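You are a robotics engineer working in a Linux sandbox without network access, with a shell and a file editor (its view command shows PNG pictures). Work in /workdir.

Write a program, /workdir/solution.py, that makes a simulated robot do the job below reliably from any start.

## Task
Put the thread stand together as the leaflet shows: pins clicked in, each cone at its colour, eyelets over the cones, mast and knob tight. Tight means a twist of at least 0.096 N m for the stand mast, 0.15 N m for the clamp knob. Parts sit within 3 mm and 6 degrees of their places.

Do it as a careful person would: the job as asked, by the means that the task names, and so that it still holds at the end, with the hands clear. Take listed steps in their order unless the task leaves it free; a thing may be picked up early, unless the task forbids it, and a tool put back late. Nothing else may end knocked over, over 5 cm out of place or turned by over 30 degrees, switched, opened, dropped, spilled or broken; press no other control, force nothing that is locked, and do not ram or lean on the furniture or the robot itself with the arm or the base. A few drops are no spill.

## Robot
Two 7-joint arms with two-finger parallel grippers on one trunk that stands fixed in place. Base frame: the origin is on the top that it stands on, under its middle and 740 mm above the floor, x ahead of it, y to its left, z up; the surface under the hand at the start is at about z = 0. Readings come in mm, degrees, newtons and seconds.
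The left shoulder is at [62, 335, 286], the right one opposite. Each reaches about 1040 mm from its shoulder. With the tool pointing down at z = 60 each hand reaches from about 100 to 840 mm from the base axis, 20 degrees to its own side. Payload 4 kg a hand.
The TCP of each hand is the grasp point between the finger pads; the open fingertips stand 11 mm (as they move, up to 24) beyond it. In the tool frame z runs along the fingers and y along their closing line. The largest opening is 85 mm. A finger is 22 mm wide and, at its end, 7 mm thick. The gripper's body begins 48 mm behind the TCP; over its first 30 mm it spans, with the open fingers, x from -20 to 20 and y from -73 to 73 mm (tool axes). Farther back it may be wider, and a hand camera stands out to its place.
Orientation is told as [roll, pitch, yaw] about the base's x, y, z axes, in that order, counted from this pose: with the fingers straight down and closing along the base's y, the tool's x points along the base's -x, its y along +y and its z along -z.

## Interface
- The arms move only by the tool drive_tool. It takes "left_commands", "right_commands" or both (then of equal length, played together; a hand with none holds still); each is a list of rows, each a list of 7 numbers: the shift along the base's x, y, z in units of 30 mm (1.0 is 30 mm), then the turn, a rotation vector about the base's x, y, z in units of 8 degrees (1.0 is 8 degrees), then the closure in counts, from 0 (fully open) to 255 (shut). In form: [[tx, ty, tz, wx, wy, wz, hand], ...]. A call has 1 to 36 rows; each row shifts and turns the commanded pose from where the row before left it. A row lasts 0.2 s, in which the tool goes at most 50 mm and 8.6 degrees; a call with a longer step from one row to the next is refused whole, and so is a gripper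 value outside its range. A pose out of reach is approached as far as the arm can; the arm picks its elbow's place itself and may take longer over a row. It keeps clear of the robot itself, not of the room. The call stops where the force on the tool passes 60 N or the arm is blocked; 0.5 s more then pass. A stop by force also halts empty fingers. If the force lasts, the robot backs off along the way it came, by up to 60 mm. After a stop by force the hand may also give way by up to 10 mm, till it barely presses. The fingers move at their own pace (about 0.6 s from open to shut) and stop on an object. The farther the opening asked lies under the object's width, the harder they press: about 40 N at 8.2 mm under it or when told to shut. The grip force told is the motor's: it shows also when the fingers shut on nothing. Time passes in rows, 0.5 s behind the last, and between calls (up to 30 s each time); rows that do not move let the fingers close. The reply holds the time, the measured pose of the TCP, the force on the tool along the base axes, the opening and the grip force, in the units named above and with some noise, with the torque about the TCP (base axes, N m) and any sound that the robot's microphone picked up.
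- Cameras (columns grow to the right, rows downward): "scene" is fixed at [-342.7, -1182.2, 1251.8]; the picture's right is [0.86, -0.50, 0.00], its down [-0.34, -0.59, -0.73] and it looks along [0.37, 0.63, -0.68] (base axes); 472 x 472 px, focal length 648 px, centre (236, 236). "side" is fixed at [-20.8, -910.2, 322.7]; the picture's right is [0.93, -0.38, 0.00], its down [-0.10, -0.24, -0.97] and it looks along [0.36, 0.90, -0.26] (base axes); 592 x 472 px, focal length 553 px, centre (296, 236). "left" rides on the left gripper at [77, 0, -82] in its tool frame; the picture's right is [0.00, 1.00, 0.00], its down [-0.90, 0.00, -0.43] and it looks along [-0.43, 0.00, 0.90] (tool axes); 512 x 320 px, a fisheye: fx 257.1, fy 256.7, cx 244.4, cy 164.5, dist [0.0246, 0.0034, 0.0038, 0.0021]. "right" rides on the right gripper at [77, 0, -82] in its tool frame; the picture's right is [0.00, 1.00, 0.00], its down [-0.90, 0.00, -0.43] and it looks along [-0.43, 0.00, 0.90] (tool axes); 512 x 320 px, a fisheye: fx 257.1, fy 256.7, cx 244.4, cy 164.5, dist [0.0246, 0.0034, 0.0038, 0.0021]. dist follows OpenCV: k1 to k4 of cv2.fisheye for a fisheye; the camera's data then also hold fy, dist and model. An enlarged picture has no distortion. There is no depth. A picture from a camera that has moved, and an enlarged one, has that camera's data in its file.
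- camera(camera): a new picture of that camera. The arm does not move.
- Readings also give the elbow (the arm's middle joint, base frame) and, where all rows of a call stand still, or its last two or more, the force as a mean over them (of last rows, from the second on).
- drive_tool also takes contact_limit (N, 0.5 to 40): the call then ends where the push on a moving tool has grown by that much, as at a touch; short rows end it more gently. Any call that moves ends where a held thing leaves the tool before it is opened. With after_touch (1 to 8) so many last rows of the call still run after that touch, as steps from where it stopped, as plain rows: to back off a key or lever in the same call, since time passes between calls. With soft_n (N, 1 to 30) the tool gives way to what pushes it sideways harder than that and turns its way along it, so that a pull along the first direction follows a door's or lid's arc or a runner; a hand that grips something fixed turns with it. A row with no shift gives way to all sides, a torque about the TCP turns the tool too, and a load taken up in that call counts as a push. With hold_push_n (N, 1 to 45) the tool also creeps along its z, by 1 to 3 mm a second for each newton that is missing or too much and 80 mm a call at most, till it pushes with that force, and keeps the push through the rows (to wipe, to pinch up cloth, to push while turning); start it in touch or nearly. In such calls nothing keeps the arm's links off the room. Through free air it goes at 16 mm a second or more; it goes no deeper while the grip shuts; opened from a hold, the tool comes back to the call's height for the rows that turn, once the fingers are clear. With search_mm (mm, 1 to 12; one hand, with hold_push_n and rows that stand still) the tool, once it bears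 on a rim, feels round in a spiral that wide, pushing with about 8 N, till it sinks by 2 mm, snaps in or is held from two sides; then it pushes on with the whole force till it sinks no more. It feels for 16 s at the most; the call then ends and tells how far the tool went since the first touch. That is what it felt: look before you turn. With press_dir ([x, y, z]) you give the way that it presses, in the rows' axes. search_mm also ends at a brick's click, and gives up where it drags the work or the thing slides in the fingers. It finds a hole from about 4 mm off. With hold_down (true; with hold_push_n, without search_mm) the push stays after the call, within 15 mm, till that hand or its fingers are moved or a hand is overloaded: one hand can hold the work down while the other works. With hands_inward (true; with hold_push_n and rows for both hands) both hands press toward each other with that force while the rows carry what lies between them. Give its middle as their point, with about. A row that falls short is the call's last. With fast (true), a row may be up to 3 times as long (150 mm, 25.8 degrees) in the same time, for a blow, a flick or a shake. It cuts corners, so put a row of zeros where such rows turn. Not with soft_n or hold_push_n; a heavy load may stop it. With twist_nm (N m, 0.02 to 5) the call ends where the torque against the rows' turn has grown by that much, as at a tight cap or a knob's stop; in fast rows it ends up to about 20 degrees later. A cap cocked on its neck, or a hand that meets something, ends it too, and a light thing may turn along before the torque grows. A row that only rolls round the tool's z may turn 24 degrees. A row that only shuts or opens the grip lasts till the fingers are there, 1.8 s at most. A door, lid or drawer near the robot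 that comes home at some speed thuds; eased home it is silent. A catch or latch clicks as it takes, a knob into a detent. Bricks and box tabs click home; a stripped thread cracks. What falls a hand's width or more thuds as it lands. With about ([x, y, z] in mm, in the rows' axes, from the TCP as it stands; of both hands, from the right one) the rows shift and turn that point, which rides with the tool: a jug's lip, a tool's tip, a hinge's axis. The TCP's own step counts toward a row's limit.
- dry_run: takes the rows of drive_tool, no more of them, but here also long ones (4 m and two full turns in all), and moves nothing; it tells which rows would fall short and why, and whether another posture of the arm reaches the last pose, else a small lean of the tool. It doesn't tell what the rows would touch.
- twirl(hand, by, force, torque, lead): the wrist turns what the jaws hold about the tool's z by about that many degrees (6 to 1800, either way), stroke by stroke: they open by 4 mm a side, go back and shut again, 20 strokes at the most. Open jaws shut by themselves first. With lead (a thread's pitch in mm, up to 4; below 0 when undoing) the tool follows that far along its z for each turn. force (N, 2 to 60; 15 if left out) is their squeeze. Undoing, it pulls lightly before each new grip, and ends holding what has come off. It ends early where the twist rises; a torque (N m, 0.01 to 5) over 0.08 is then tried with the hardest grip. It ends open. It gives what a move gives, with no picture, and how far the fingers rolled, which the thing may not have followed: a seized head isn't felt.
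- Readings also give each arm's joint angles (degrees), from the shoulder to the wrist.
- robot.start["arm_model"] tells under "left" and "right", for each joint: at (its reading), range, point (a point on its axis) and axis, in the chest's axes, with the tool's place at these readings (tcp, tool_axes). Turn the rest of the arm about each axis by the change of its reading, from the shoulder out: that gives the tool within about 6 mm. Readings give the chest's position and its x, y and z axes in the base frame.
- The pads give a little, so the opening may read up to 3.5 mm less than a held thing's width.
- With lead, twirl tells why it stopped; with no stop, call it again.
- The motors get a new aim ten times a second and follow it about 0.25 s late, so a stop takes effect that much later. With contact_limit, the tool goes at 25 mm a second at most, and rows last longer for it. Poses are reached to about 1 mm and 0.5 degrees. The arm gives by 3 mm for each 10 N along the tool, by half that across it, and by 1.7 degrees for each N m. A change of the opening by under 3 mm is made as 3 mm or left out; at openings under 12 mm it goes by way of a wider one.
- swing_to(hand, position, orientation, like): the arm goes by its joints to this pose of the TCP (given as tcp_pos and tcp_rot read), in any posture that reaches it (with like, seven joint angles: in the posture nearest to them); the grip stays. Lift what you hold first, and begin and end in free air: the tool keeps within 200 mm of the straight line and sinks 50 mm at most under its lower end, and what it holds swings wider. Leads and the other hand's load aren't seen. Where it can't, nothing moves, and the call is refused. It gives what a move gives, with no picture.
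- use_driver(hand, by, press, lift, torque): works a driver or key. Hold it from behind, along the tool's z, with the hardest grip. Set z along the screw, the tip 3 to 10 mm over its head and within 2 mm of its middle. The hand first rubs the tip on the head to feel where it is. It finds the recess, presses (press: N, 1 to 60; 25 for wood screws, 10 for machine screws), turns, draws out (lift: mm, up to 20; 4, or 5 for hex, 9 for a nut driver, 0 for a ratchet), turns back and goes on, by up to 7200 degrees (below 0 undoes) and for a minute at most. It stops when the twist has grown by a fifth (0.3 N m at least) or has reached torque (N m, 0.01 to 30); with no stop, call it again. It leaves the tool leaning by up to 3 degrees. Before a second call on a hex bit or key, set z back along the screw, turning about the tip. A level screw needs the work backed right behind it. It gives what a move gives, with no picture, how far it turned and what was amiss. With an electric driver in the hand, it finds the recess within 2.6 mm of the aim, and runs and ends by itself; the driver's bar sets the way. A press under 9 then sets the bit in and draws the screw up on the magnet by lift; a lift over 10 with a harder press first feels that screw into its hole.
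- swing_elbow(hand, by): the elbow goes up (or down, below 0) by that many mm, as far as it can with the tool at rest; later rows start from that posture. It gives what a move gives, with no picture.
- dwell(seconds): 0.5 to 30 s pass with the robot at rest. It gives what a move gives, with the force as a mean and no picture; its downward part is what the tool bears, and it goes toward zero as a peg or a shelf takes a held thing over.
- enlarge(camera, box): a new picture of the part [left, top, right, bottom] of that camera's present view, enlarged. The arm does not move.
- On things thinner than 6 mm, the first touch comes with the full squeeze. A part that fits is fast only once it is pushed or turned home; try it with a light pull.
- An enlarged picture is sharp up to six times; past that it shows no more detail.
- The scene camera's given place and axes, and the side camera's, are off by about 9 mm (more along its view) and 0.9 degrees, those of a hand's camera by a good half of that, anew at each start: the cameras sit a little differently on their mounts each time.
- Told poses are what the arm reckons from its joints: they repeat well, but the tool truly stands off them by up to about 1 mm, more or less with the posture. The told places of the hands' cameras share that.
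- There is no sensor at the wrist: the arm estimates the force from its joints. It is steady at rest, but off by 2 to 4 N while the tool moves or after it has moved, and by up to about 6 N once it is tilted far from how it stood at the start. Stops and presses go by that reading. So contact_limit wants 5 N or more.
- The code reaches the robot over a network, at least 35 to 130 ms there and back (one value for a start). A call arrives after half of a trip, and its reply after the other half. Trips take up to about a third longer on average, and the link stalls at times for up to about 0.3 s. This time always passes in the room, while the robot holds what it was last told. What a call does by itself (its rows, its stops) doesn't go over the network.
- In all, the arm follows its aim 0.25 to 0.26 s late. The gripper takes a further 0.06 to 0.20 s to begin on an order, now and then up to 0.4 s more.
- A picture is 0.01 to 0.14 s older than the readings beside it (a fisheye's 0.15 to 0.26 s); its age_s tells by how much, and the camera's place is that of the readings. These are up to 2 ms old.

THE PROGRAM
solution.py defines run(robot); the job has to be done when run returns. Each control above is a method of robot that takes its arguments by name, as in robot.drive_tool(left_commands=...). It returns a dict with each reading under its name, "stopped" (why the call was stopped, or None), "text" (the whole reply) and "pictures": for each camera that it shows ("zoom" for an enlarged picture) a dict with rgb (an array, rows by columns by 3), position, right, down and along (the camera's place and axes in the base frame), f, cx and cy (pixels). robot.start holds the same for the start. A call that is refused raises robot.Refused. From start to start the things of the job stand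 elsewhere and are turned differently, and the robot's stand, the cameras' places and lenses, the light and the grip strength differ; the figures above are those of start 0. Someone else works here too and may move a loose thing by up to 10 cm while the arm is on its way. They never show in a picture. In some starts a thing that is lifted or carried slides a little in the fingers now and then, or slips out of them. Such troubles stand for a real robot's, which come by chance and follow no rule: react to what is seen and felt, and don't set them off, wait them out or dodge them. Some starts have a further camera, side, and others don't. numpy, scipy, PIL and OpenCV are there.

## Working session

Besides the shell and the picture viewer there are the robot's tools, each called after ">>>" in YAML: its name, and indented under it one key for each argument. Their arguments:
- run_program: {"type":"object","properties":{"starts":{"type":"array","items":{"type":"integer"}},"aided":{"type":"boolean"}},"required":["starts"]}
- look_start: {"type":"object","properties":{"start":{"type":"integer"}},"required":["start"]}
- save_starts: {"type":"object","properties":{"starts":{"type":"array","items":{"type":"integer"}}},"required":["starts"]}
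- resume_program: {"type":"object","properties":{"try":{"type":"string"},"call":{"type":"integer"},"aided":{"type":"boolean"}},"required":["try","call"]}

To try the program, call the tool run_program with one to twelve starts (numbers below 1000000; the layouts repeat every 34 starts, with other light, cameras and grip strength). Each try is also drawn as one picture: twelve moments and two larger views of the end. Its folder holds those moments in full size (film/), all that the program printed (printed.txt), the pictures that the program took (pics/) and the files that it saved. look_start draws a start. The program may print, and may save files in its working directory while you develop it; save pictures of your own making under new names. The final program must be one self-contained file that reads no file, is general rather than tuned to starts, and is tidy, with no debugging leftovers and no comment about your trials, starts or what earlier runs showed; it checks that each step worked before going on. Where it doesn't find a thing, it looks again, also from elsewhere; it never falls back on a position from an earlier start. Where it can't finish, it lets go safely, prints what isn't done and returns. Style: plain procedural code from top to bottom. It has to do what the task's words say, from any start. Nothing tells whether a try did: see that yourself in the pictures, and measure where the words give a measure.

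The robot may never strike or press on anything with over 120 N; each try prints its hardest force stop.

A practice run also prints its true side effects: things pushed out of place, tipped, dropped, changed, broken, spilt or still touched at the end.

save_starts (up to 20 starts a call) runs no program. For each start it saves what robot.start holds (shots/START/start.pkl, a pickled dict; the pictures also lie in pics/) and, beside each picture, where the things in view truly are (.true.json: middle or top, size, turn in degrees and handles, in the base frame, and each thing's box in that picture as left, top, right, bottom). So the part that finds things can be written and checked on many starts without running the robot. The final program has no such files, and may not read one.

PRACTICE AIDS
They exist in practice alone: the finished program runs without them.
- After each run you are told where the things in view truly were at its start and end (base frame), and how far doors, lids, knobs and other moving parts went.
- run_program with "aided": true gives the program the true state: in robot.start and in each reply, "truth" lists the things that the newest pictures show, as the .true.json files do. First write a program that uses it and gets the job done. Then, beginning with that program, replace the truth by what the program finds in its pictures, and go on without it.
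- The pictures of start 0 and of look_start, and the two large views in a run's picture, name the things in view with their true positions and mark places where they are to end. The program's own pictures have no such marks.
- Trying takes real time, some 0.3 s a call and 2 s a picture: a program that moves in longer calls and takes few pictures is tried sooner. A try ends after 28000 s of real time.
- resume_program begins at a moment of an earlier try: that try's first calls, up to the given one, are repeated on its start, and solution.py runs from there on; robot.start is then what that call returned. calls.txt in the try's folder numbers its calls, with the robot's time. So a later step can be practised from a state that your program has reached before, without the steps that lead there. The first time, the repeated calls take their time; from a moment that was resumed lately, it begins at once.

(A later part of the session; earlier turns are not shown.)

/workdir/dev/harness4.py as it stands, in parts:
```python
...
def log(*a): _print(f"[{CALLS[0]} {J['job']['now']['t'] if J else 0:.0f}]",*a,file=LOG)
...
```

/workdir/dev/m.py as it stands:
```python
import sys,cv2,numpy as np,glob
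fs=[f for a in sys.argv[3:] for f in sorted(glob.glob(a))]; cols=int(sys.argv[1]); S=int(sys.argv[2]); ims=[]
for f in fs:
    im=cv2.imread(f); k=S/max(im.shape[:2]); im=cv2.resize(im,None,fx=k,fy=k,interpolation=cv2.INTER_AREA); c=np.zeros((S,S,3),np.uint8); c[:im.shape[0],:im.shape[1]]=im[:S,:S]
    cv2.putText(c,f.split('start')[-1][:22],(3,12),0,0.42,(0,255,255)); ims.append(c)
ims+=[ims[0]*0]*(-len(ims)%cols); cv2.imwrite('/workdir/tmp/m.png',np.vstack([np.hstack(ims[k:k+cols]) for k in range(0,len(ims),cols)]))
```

```bash
cd /workdir && cat > dev/G <<'EOF'
#!/bin/bash
# G run from to [pattern]: compact log lines between two call numbers
awk -F'[][ ]' -v a=$2 -v b=$3 '$2>=a && $2<=b' runs/$1/log.txt | grep -E "${4:-.}" | grep -vE "${X:-dry_r}" | sed -E 's/ +/ /g; s/array//g; s/\[ /[/g; s/ \]/]/g; s/ q\[[^]]*\]//; s/stopped: //; s/the //g' | cut -c1-${W:-140}
EOF
chmod +x dev/G; dev/G 039_start114 100 184 | head -60
```

```text
[102 162] held pin [0.1 -0.1 88.4] d [-0.6 -0.1 0.1] tilt 0.1 share 0.97 true off [0.4 0.1 0.2] tilt 0
[102 162] picked r [494.1 -209.2 189.6] [-0.1 -0.2 -89.9] F[0.8 0.6 0.1] op 8.0/31.0
[104 165] drive r [324. 13.4 157.4] [-0.1 0. -121.4] F[0.3 -0.3 2.6] op 0.0/22.7 ['stopped in row 13 (right hand): held thing left tool; com
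[106 168] PRINT pin at green mark: pin slipped out of right hand
[106 168] FIND AGAIN pin
[117 187] SPOTF pin (([323.3, 12.7, 16.9]), 0, 2) 0.56 cpu 8
[126 212] SPOTF pin (([323.3, 12.6, 16.4]), 0, 2) 0.44 cpu 9
[126 212] free pin [323.7 12.6 16.9] 0.0 tilt 2.3 d [0.4 -0.1 0.] share 0.86
[126 212] found pin table [323.7 12.6 16.9] 2
[126 212] plan pin seat 0.7 right cpu 0
[126 212] plan pin seat 55.5 right cpu 1
[126 212] plan pin seat 56.0 right cpu 1
[126 212] plan pin seat 87.2 right cpu 1
[128 229] PICK pin right [323.7 12.6 16.9] yaw,pitch [-120. -0.]
[131 234] fit pin [323.9 13. 16.9] 0.0 d [0.3 0.4 0.] share 0.91
[132 239] drive r [322.7 15.4 115.4] [-0.2 -0.1 -120.3] F[1.9 1.3 1.9] op 28.1/0.1 []
[134 240] fit pin [323.8 13. 16.9] 0.0 d [-0.1 -0.1 0.] share 0.87
[135 243] drive r [322.1 15.6 104.2] [-0.2 -0.1 -120.3] F[2.3 0.9 0.9] op 28.1/0.0 []
[139 248] held pin [-4.4 0. 94.] d [-3.1 0. 6.7] tilt 3.0 share 0.59 true off [2.8 2.1 -6.8] tilt 1
[139 248] picked r [322.7 16. 199.2] [0. -0.1 -120.3] F[0.9 0.4 0.2] op 8.0/31.1
[142 251] fit base [322.2 -26.9 0.] -91.6 d [-0.5 -0.3 0.] share 1.00
[143 251] held pin [-4.2 0.4 93.4] d [0.2 0.4 -0.5] tilt 0.6 share 0.55 true off [2.1 1.7 -5.6] tilt 2
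[145 254] fit ring [323.3 13.6 19.9] 0.0 d [0. 0.5 0.] share 1.00
[146 255] over [323.3 13.6 19.9]
[149 261] drive r [326.3 11.4 107.6] [-2.2 2.2 -136.8] F[1.8 0.1 2.2] op 8.0/31.0 ["stopped in row 13 (right hand): force on tool changed by
[150 262] drive r [326.4 11.6 107.6] [-2.2 2.1 -136.8] F[0.9 -1.1 8.6] op 8.0/30.9 []
[151 263] drive r [326.6 12.7 107.5] [-2.1 2.3 -136.9] F[1.1 -1.8 14.2] op 8.0/31.0 []
[152 264] drive r [327.8 13.3 107.4] [-2.2 2.5 -136.8] F[0.7 -1.6 19.7] op 8.0/30.9 []
[153 265] drive r [329.1 14.6 107.3] [-2.2 2.8 -136.9] F[2.2 -1.5 24.4] op 8.0/30.5 []
[154 266] drive r [330. 15.5 106.7] [-2.2 3.1 -136.8] F[2.6 -1. 26.9] op 8.0/31.0 []
[155 268] drive r [328.4 14.4 98.1] [-2.2 2.8 -136.9] F[2.5 -2.1 17.3] op 8.0/31.3 []
[156 269] drive r [328.3 14.5 98.1] [-2.1 2.8 -136.8] F[1.9 -3.1 22.5] op 8.0/30.8 []
[157 270] drive r [329.7 15.7 97.3] [-2.2 3.1 -136.9] F[2.3 -2.6 27.4] op 8.0/30.8 []
[158 271] drive r [328.1 14.8 90.] [-2.2 2.8 -136.8] F[3.4 -1.1 17.9] op 8.0/30.5 []
[159 272] drive r [328.1 14.8 90.] [-2.1 2.8 -136.8] F[2.6 -2.5 24.3] op 8.0/30.6 []
[160 273] drive r [327.4 14. 82.7] [-2.3 2.7 -136.8] F[3.4 -0.1 16.3] op 8.0/29.6 []
[161 275] drive r [327.4 14.3 82.7] [-2.2 2.6 -136.8] F[2.4 -1.8 23.] op 8.0/31.0 []
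[162 276] drive r [328.3 14.9 81.6] [-2.2 2.9 -136.8] F[2.6 -0.6 27.2] op 8.0/30.3 []
[163 277] drive r [327.9 14.8 74.1] [-2.3 2.8 -136.8] F[1.3 1.2 17.5] op 8.0/30.3 []
[164 278] drive r [327.8 14.8 74.1] [-2.3 2.9 -136.8] F[1.1 0.6 21.7] op 8.0/30.8 []
[165 279] drive r [328.2 15. 73.5] [-2.3 2.9 -136.8] F[0.5 -0.3 26.9] op 8.0/31.0 []
[166 280] drive r [328.9 15.6 71.4] [-2.3 2.9 -136.8] F[-0.4 -1.4 30.9] op 8.0/31.1 []
[167 282] drive r [329. 15.6 71.4] [-2.3 2.8 -136.8] F[-1.5 -2.8 37.4] op 8.0/31.0 []
[168 283] drive r [329. 15.7 71.4] [-2.2 2.8 -136.8] F[-2.4 -4.3 43.6] op 8.0/30.4 []
[169 284] drive r [329. 15.8 71.2] [-2.2 2.9 -136.8] F[-2.3 -5. 49.4] op 8.0/30.6 []
[170 285] drive r [329.1 15.7 71.2] [-2.3 3. -136.8] F[-3.2 -4.9 53.2] op 8.0/31.1 []
[171 287] drive r [326.1 12.4 70.8] [-2.3 2.2 -136.8] F[0.8 2.1 0.5] op 8.0/30.7 []
[176 293] fit base [322.3 -26.6 -0.1] -91.6 d [0.1 0.3 0.] share 1.00
[177 297] drive r [323.3 13.3 138.7] [0.2 0.2 -135.2] F[1.9 -2. 2.5] op 0.0/24.8 []
[178 299] drive r [323.6 13.2 135.3] [0.2 0.1 -135.2] F[2.2 -1.1 2.3] op 0.0/25.0 []
[179 300] drive r [323.8 13.5 133.1] [0.2 0.2 -135.2] F[2.6 -0.6 1.6] op 0.0/25.0 []
[180 301] drive r [323.8 13.5 130.2] [0.2 0.1 -135.2] F[2.8 0.5 2.2] op 0.0/25.2 []
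[181 302] drive r [323.6 13.7 127.5] [0.2 0.2 -135.2] F[3. 0. 2.3] op 0.0/24.9 []
[182 303] drive r [323.8 13.6 123.5] [0.2 0.1 -135.2] F[2. 0.7 2.] op 0.0/25.1 []
[183 305] PRINT pin at green mark: pin does not click in
[184 307] FIND AGAIN pin
```

```bash
cd /workdir && dev/G 039_start114 228 470 "held|fit|PICK|over|PRINT|picked|plan" | head -50;  dev/G 039_start114 245 442 "drive" | awk 'NR%3==1' | cut -c1-75 | head -14
```

```text
[230 405] plan pin seat 189.3 left cpu 2
[230 405] plan pin seat 3.2 right cpu 0
[230 405] plan pin seat 3.7 right cpu 0
[230 405] plan pin seat 33.9 right cpu 1
[230 405] PICK pin right [494.7 -254.2 6.] yaw,pitch [-90. -0.]
[233 411] fit pin [494.3 -254.4 6.] -90.1 d [-0.4 -0.2 0.] share 0.93
[238 420] fit pin [494.5 -254.4 6.] -90.1 d [0.2 0. 0.] share 0.86
[243 427] held pin [-0.5 -0.2 88.4] d [-0.3 -0.2 0.6] tilt 0.2 share 0.98 true off [-0.7 0.6 -0.3] tilt 0
[243 427] picked r [494.5 -253.7 189.1] [0.1 0. -89.7] F[0.9 -0.1 -1.4] op 8.0/30.9
[246 431] fit base [322.5 -27.2 -0.] -91.7 d [0.2 -0.6 0.] share 1.00
[247 431] held pin [-0.4 -0.2 88.] d [0.1 -0. -0.4] tilt 0.5 share 0.94 true off [0.9 0.7 -0.4] tilt 0
[249 434] fit ring [323.4 13.3 19.6] 0.0 d [-0.3 0.5 0.] share 0.68
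[250 434] over [323.4 13.3 19.6]
[264 451] held pin [-4.6 -0.2 80.8] d [-4.2 -0. -7.2] tilt 2.2 share 0.64 true off [1.4 1.1 7.2] tilt 7
[378 584] held pin [-2.6 -1.4 109.1] d [2. -1.2 28.3] tilt 0.1 share 0.42 true off [-3.7 2.4 -23.1] tilt 18
[407 619] held pin [-6.1 -1.6 109.3] d [-1.5 -1.4 28.5] tilt 1.1 share 0.47 true off [-1.8 2.7 -23.7] tilt 21
[430 647] held pin [-4. 0.4 106.5] d [0.6 0.6 25.7] tilt 1.3 share 0.47 true off [-3.2 0.4 -20.8] tilt 23
[442 662] PRINT pin at green mark: pin does not go on
[446 665] fit base [321.9 -26.9 -0.4] -91.6 d [-0.7 0.3 0.] share 0.98
[447 665] held pin [-4.5 -1.7 71.4] d [0.1 -1.5 -9.4] tilt 0.6 share 0.25 true off [-4.1 2.3 13.4] tilt 24
[449 668] fit ring [323.2 13.3 19.9] 0.0 d [0.2 0.2 0.] share 0.80
[450 669] over [323.2 13.3 19.9]
[454 674] held pin [-6.6 0.4 105.7] d [-2. 0.6 24.9] tilt 1.4 share 0.44 true off [-3. 1.3 -21.] tilt 24
[262 449] drive r [323.8 14. 107.6] [0.1 -0.6 -121.4] F[0.2 -0.1 1.6] op 8.
[332 531] drive r [324.5 14.3 105.9] [-0.2 1.8 -121.2] F[0.8 -0.9 0.9] op 8
[384 593] drive r [327.5 14.4 103.8] [-0.6 1.4 -121.5] F[0.4 0.3 -1.3] op 8
[399 610] drive r [325.2 18.1 103.4] [-0.3 1.7 -121.] F[1. 0.9 -1.] op 8.0/
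[414 629] drive r [327.5 13.7 103.2] [-0.1 1.7 -121.5] F[0.5 -0.7 1.3] op 8
[428 645] drive r [323.7 12.7 102.6] [-0.4 1.5 -121.1] F[-0.4 -0.9 1.9] op 
[438 658] drive r [326.7 13.1 102.2] [-0.2 1.3 -121.] F[0.7 0.6 0.9] op 8.0
```

```bash
cd /workdir && W=200 dev/G 039_start114 250 266; sed -n '252,265p' runs/039_start114/calls.txt | cut -c1-150; python3 dev/m.py 4 320 runs/039_start114/o139_held.jpg runs/039_start114/o247_held.jpg runs/039_start114/o249_ring.jpg runs/039_start114/o264_held.jpg
```

```text
[250 434] over [323.4 13.3 19.6]
[262 449] drive r [323.8 14. 107.6] [0.1 -0.6 -121.4] F[0.2 -0.1 1.6] op 8.0/31.2 ["stopped in row 7 (right hand): force on tool changed by as much as was asked; commanded pose now lies on row's line,
[264 451] held pin [-4.6 -0.2 80.8] d [-4.2 -0. -7.2] tilt 2.2 share 0.64 true off [1.4 1.1 7.2] tilt 7
252 436.8 s drive_tool
253 437.9 s drive_tool
254 439.1 s drive_tool
255 440.2 s drive_tool
256 441.4 s drive_tool
257 442.5 s drive_tool
258 443.7 s drive_tool
259 444.9 s drive_tool
260 446.0 s drive_tool
261 447.2 s drive_tool
262 449.1 s drive_tool
263 451.0 s drive_tool
264 451.1 s enlarge
265 453.4 s drive_tool
```

View /workdir/tmp/m.png

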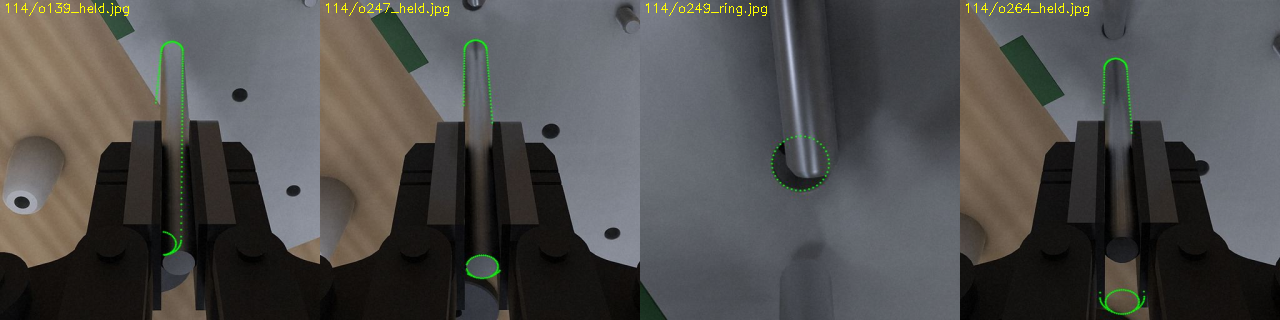

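```bash
cd /workdir && W=170 dev/G 039_start120 563 574; W=170 dev/G 039_start118 409 442 "PICK|plan|drive|PRINT|fit|held" | head -20; W=170 dev/G 039_start118 657 669 "PICK|drive|PRINT|fit"; ls runs/039_start115/o7[12]*; ls runs/039_start120/o56*
```

```text
[563 1111] free mast [495.4 -404.9 5.7] -90.0 tilt 1.2 d [0.1 0.2 -0.3] share 0.13
[563 1111] found mast table [601.6 -438.6 7.7] 90
[563 1111] plan mast seat 320.7 right cpu 1
[563 1111] PICK mast right [601.6 -438.6 7.7] yaw,pitch [-139.9 20.]
[566 1117] fit mast [601.5 -438.5 7.7] -140.0 d [-0.2 0.1 0.] share 0.87
[567 1122] drive r [512.4 -513.6 40.1] [0.1 20. -139.8] F[0.1 -0.9 3.1] op 35.6/0.1 []
[570 1125] fit mast [601.9 -438.5 7.7] -140.0 d [0.4 -0. 0.] share 0.88
[571 1126] drive r [512.9 -514.2 36.8] [0.2 20. -139.8] F[0.9 0.2 1.6] op 35.6/0.0 ["stopped in row 4 (right hand): force on tool changed by as much as was asked; command
[572 1128] PRINT mast: fingers did not get round mast
[572 1128] FIND AGAIN mast
[409 797] plan mast seat 162.9 left cpu 1
[411 804] PICK mast left [648.3 -331.1 7.7] yaw,pitch [108.3 35.]
[415 813] fit mast [648.6 -331. 7.7] 108.4 d [0.3 0.1 0.] share 0.70
[416 819] drive l [624.8 -257.1 38.6] [-0.1 34.6 108.3] F[0.5 0.7 1.] op 35.5/0.1 []
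[419 821] fit mast [650.1 -329.9 7.7] 108.3 d [1.4 1.1 0.] share 0.69
[420 823] drive l [626.6 -256.3 32.6] [0. 34.9 108.4] F[-2.1 0.1 4.3] op 35.9/0.9 []
[441 849] PRINT mast: left hand did not get there: it fell short
[659 1417] PICK mast right [647.9 -331.1 7.7] yaw,pitch [108.3 30.]
[662 1422] fit mast [649.2 -331.4 7.7] 108.3 d [1.3 -0.3 0.] share 0.72
[663 1428] drive r [624.7 -257.8 39.8] [0. 29.8 108.5] F[2. 0.7 2.4] op 36.3/0.0 []
[666 1430] fit mast [651.2 -331. 7.7] 109.2 d [1.9 0.4 0.] share 0.56
[667 1432] drive r [625.8 -258.1 33.7] [0.2 29.8 109.3] F[0.6 1.4 4.7] op 36.3/0.9 ["stopped in row 5 (right hand): force on tool changed by as much as was asked; command
[668 1433] PRINT mast: fingers did not get round mast
runs/039_start115/o718_spot.jpg
runs/039_start115/o721_knob.jpg
runs/039_start115/o725_knob.jpg
runs/039_start120/o563_free.jpg
runs/039_start120/o566_mast.jpg
```

```bash
cd /workdir && python3 dev/m.py 4 330 runs/039_start120/o566_mast.jpg runs/039_start120/o570_mast.jpg runs/039_start118/o666_mast.jpg runs/039_start115/o718_spot.jpg runs/039_start115/o721_knob.jpg runs/039_start115/o725_knob.jpg $(ls runs/039_start121/o4[6-9]*_knob.jpg | head -2); W=170 dev/G 039_start115 718 750 "held|fit|PICK|over|drive" | head -14
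```

```text
[718 1471] PICK knob right [451.4 -379.2 0.] yaw,pitch [-165. -0.]
[721 1476] fit knob [450.7 -379.7 0.] 0.0 d [-0.7 -0.5 0.] share 0.71
[722 1482] drive r [451.6 -379.4 39.3] [-0.1 0. -165.] F[-0.7 0.8 0.2] op 48.3/0.0 []
[725 1484] fit knob [450.6 -379.8 0.] 0.0 d [-0.1 -0. 0.] share 0.55
[726 1486] drive r [450.6 -379.6 27.3] [-0.1 0. -165.] F[-0.6 -0.5 0.5] op 48.3/0.1 []
[730 1492] held knob [0.2 0.3 26.8] d [0.2 0.3 -0.5] tilt 0.1 share 0.94 
[733 1499] fit base [321.8 30.6 -0.] -89.9 d [0.5 0.6 0.] share 0.83
[734 1499] held knob [0.2 0.3 26.7] d [0.1 0. -0.1] tilt 0.1 share 1.00 
[736 1501] fit ring [377.2 29.8 242.] 0.0 d [-0.6 -0.9 0.] share 1.00
[737 1502] over [377.2 29.8 242.]
[739 1505] drive r [376.4 29.9 269.7] [-0.2 -0.1 -134.8] F[-1.6 -0.9 -0.3] op 25.9/24.9 ["stopped in row 7 (right hand): force on tool changed by as much as was asked; co
[741 1507] held knob [0.3 0.3 26.6] d [0.1 0. -0.1] tilt 0.1 share 1.00 
[743 1511] drive r [376.7 29.8 269.9] [-0.2 -0.1 -134.8] F[-0.3 -1.4 1.2] op 25.9/24.5 ["stopped in row 6 (right hand): force on tool changed by as much as was asked; com
[746 1515] drive r [378. 30.8 269.8] [-0.2 -0.1 -134.8] F[0.2 0.7 -0.1] op 25.9/24.8 ["stopped in row 7 (right hand): force on tool changed by as much as was asked; comma
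```

View /workdir/tmp/m.png

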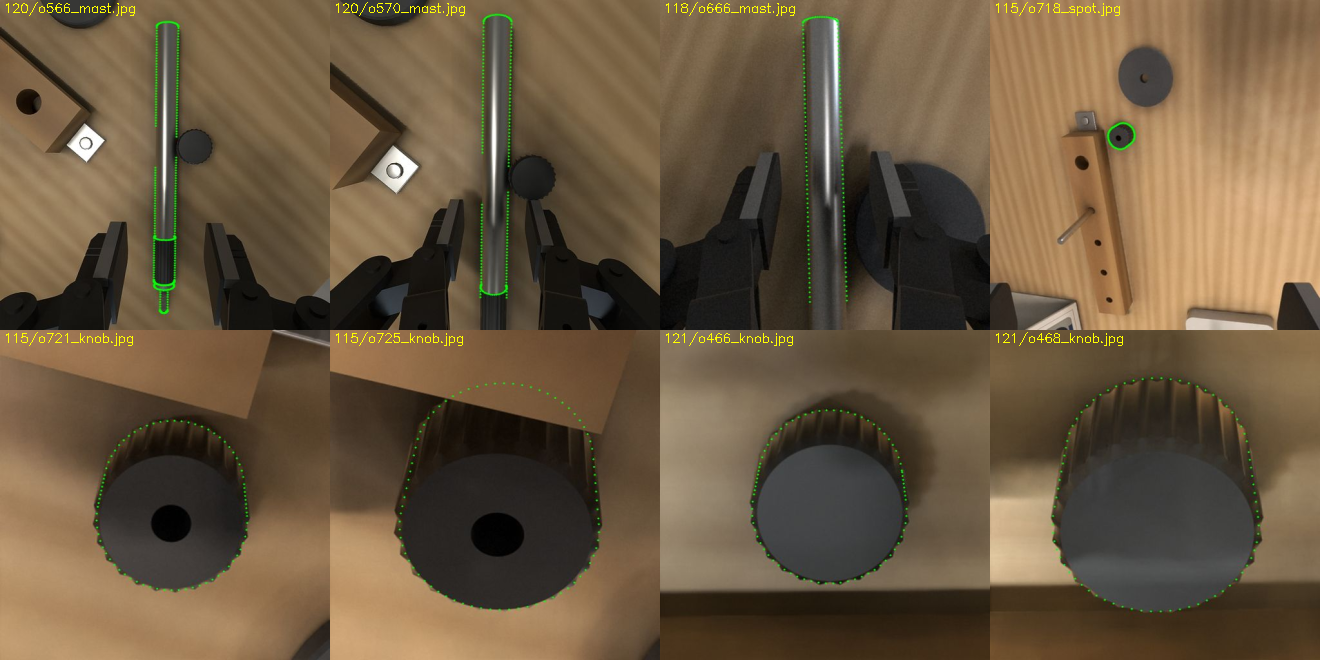

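```bash
cd /workdir && W=170 dev/G 039_start114 755 772 "SHOVE|drive|fit"; W=130 dev/G 039_start120 136 326 "SPOTF|free|DROP" | head -24; W=130 dev/G 039_start117 1208 1456 "SPOTF|free" | head -14; cat dev/v1.py; ls runs/039_start120/view1[4-9]*.pkl runs/039_start117/view12[0-4]*.pkl
```

```text
[755 1325] SHOVE bar [313.9 -24. 18.]
[758 1331] fit bar [316.8 -25.4 18.] 86.6 d [2.9 -1.4 0.] share 0.87
[759 1339] drive r [303.1 -27.2 47.6] [0.3 -28. -59.9] F[-0.9 0.7 0.5] op 0.0/25.2 ["stopped in row 36 (right hand): force on tool changed by as much as was asked; comman
[760 1341] SHOVE bar [316.8 -25.4 18.]
[764 1344] fit bar [316. -18.3 18.] 83.1 d [-0.7 7.2 0.] share 0.34
[765 1352] drive r [274.3 -34.4 45.8] [-0.3 -28.1 -63.2] F[3. 0.9 -0.9] op 0.0/24.5 ["stopped in row 33 (right hand): force on tool changed by as much as was asked; comma
[766 1353] SHOVE bar [316. -18.3 18.]
[770 1357] fit bar [321. -11. 18.] 80.6 d [4.9 7.3 0.] share 0.35
[771 1365] drive r [295.2 -22.9 46.9] [0. -27.9 -62.4] F[-0.7 0.6 -1.2] op 0.0/25.6 []
[772 1367] drive r [305.3 -16.6 47.1] [-0.4 -27.7 -62.] F[0.4 1.3 -1.2] op 0.0/25.4 ["stopped in row 5 (right hand): force on tool changed by as much as was asked; comman
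[138 215] DROP pin [451.3 -146.8 112.7]
[149 233] SPOTF pin (([319. , -181.2, 2.5]), 29, 78) 0.31 cpu 9
[158 259] SPOTF pin (([276.4, -143.5, 13.1]), 0, 7) 0.14 cpu 10
[158 259] free pin [314.6 -187.4 20.] 58.2 tilt 89.9 d [-4.4 -6.2 17.4] share 0.34
[169 290] free pin [265. 26.9 16.7] 120.8 tilt 1.2 d [-0.4 0.3 11.7] share 0.14
[180 307] free pin [494.3 -254.8 6.] -90.1 tilt 0.0 d [-1.2 0.3 0.] share 0.54
[217 354] SPOTF pin (([292.4, 63.3, 2.5]), 116, 78) 0.39 cpu 28
[228 403] SPOTF pin (([294.8, 62.1, 2.5]), 118, 78) 0.25 cpu 9
[237 428] SPOTF pin (([314.6, 31.1, 8.4]), 0, 2) 0.16 cpu 9
[237 428] free pin [294.8 61.6 2.5] 117.5 tilt 78.0 d [0. -0.5 0.] share 0.22
[237 428] SPOTF pin (([311.2, 33.7, 2.5]), -56, 78) 0.30 cpu 29
[251 480] SPOTF pin (([243.9, 146.3, 2.5]), -61, 78) 0.27 cpu 9
[268 519] SPOTF pin (([225.2, 98.1, 18.2]), -109, 72) 0.17 cpu 9
[268 519] free pin [245.8 147.5 2.5] -62.9 tilt 78.0 d [1.9 1.3 0.] share 0.24
[302 570] SPOTF pin (([75.2, -640.1, 0.]), 0, 0) 0.36 cpu 28
[317 628] SPOTF pin (([191.5, -458.8, 0.1]), 0, 1) 0.06 cpu 5
[317 628] SPOTF pin (([75.2, -640.2, 0.]), 0, 0) 0.35 cpu 27
[326 676] SPOTF pin (([272.9, -633.4, 0.]), 0, 0) 0.06 cpu 4
[1217 2579] SPOTF knob (([298.2, 13.8, 28.4]), -48, 90) 0.19 cpu 2
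[1234 2614] SPOTF knob (([314.1, -50.2, 26.5]), 89, 89) 0.07 cpu 3
[1234 2614] free knob [300.4 21. 21.8] 165.4 tilt 83.5 d [2.2 7.2 -6.6] share 0.07
[1243 2633] free knob [333.5 131.5 215.4] -88.4 tilt 7.4 d [2.3 0.4 -14.4] share 0.56
[1258 2661] SPOTF knob (([298.6, 196.4, 32.4]), 2, 90) 0.30 cpu 2
[1267 2678] SPOTF knob (([302.9, 207. , 32.4]), -16, 90) 0.19 cpu 3
[1267 2678] free knob [301.1 191.3 32.4] 5.8 tilt 90.0 d [2.4 -5.1 0.] share 0.22
[1276 2698] free knob [333.2 131.9 216.] -88.2 tilt 7.8 d [1.6 0.1 -14.3] share 0.57
[1292 2727] SPOTF knob (([298.9, 196.4, 32.4]), 2, 90) 0.32 cpu 2
[1304 2749] SPOTF knob (([315.8, 152.1, 32.4]), 164, 90) 0.19 cpu 3
[1304 2749] free knob [300.4 189. 32.1] -177.9 tilt 97.0 d [1.5 -7.4 -0.3] share 0.22
[1313 2769] free knob [333.1 131.4 216.5] -88.3 tilt 7.2 d [1.4 -0.5 -13.7] share 0.51
[1342 2805] SPOTF knob (([726.7, -214.6, 12.4]), 19, 90) 0.58 cpu 6
[1351 2829] SPOTF knob (([738.8, -209.8, 11.8]), -151, 72) 0.37 cpu 0
exec(open('/workdir/dev/off.py').read())
ims=[]
for a in sys.argv[1:]:
    a,*k=a.split(':'); D=pickle.load(open(f'/workdir/runs/{a}.pkl','rb'))
    for i in (k[0] if k else '0'):
        p=D['P'][int(i)]; im=cv2.resize(p['rgb'],(390,390),interpolation=cv2.INTER_AREA); cv2.putText(im,a[4:],(3,14),0,.5,(255,255,0)); ims.append(im)
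mont(ims,4)
runs/039_start117/view1217.pkl
runs/039_start117/view1234.pkl
runs/039_start120/view149.pkl
runs/039_start120/view158.pkl
```

```bash
cd /workdir; wc -l src/*; cat build.sh
```

```text
    14 src/00_head.py
   116 src/10_motion.py
    52 src/20_camera.py
   186 src/30_fit.py
   112 src/35_shapes.py
    31 src/40_calibrate.py
   184 src/45_table.py
   188 src/50_space.py
    95 src/55_moves.py
   257 src/60_search.py
    59 src/65_grip.py
   171 src/68_plan.py
   194 src/70_handle.py
   287 src/80_steps.py
  1946 total
#!/bin/bash
# build.sh [dev extra files...]: without arguments the final program
cd /workdir; cat src/*.py "$@" > solution.py; python3 -m py_compile solution.py && wc -l solution.py
```

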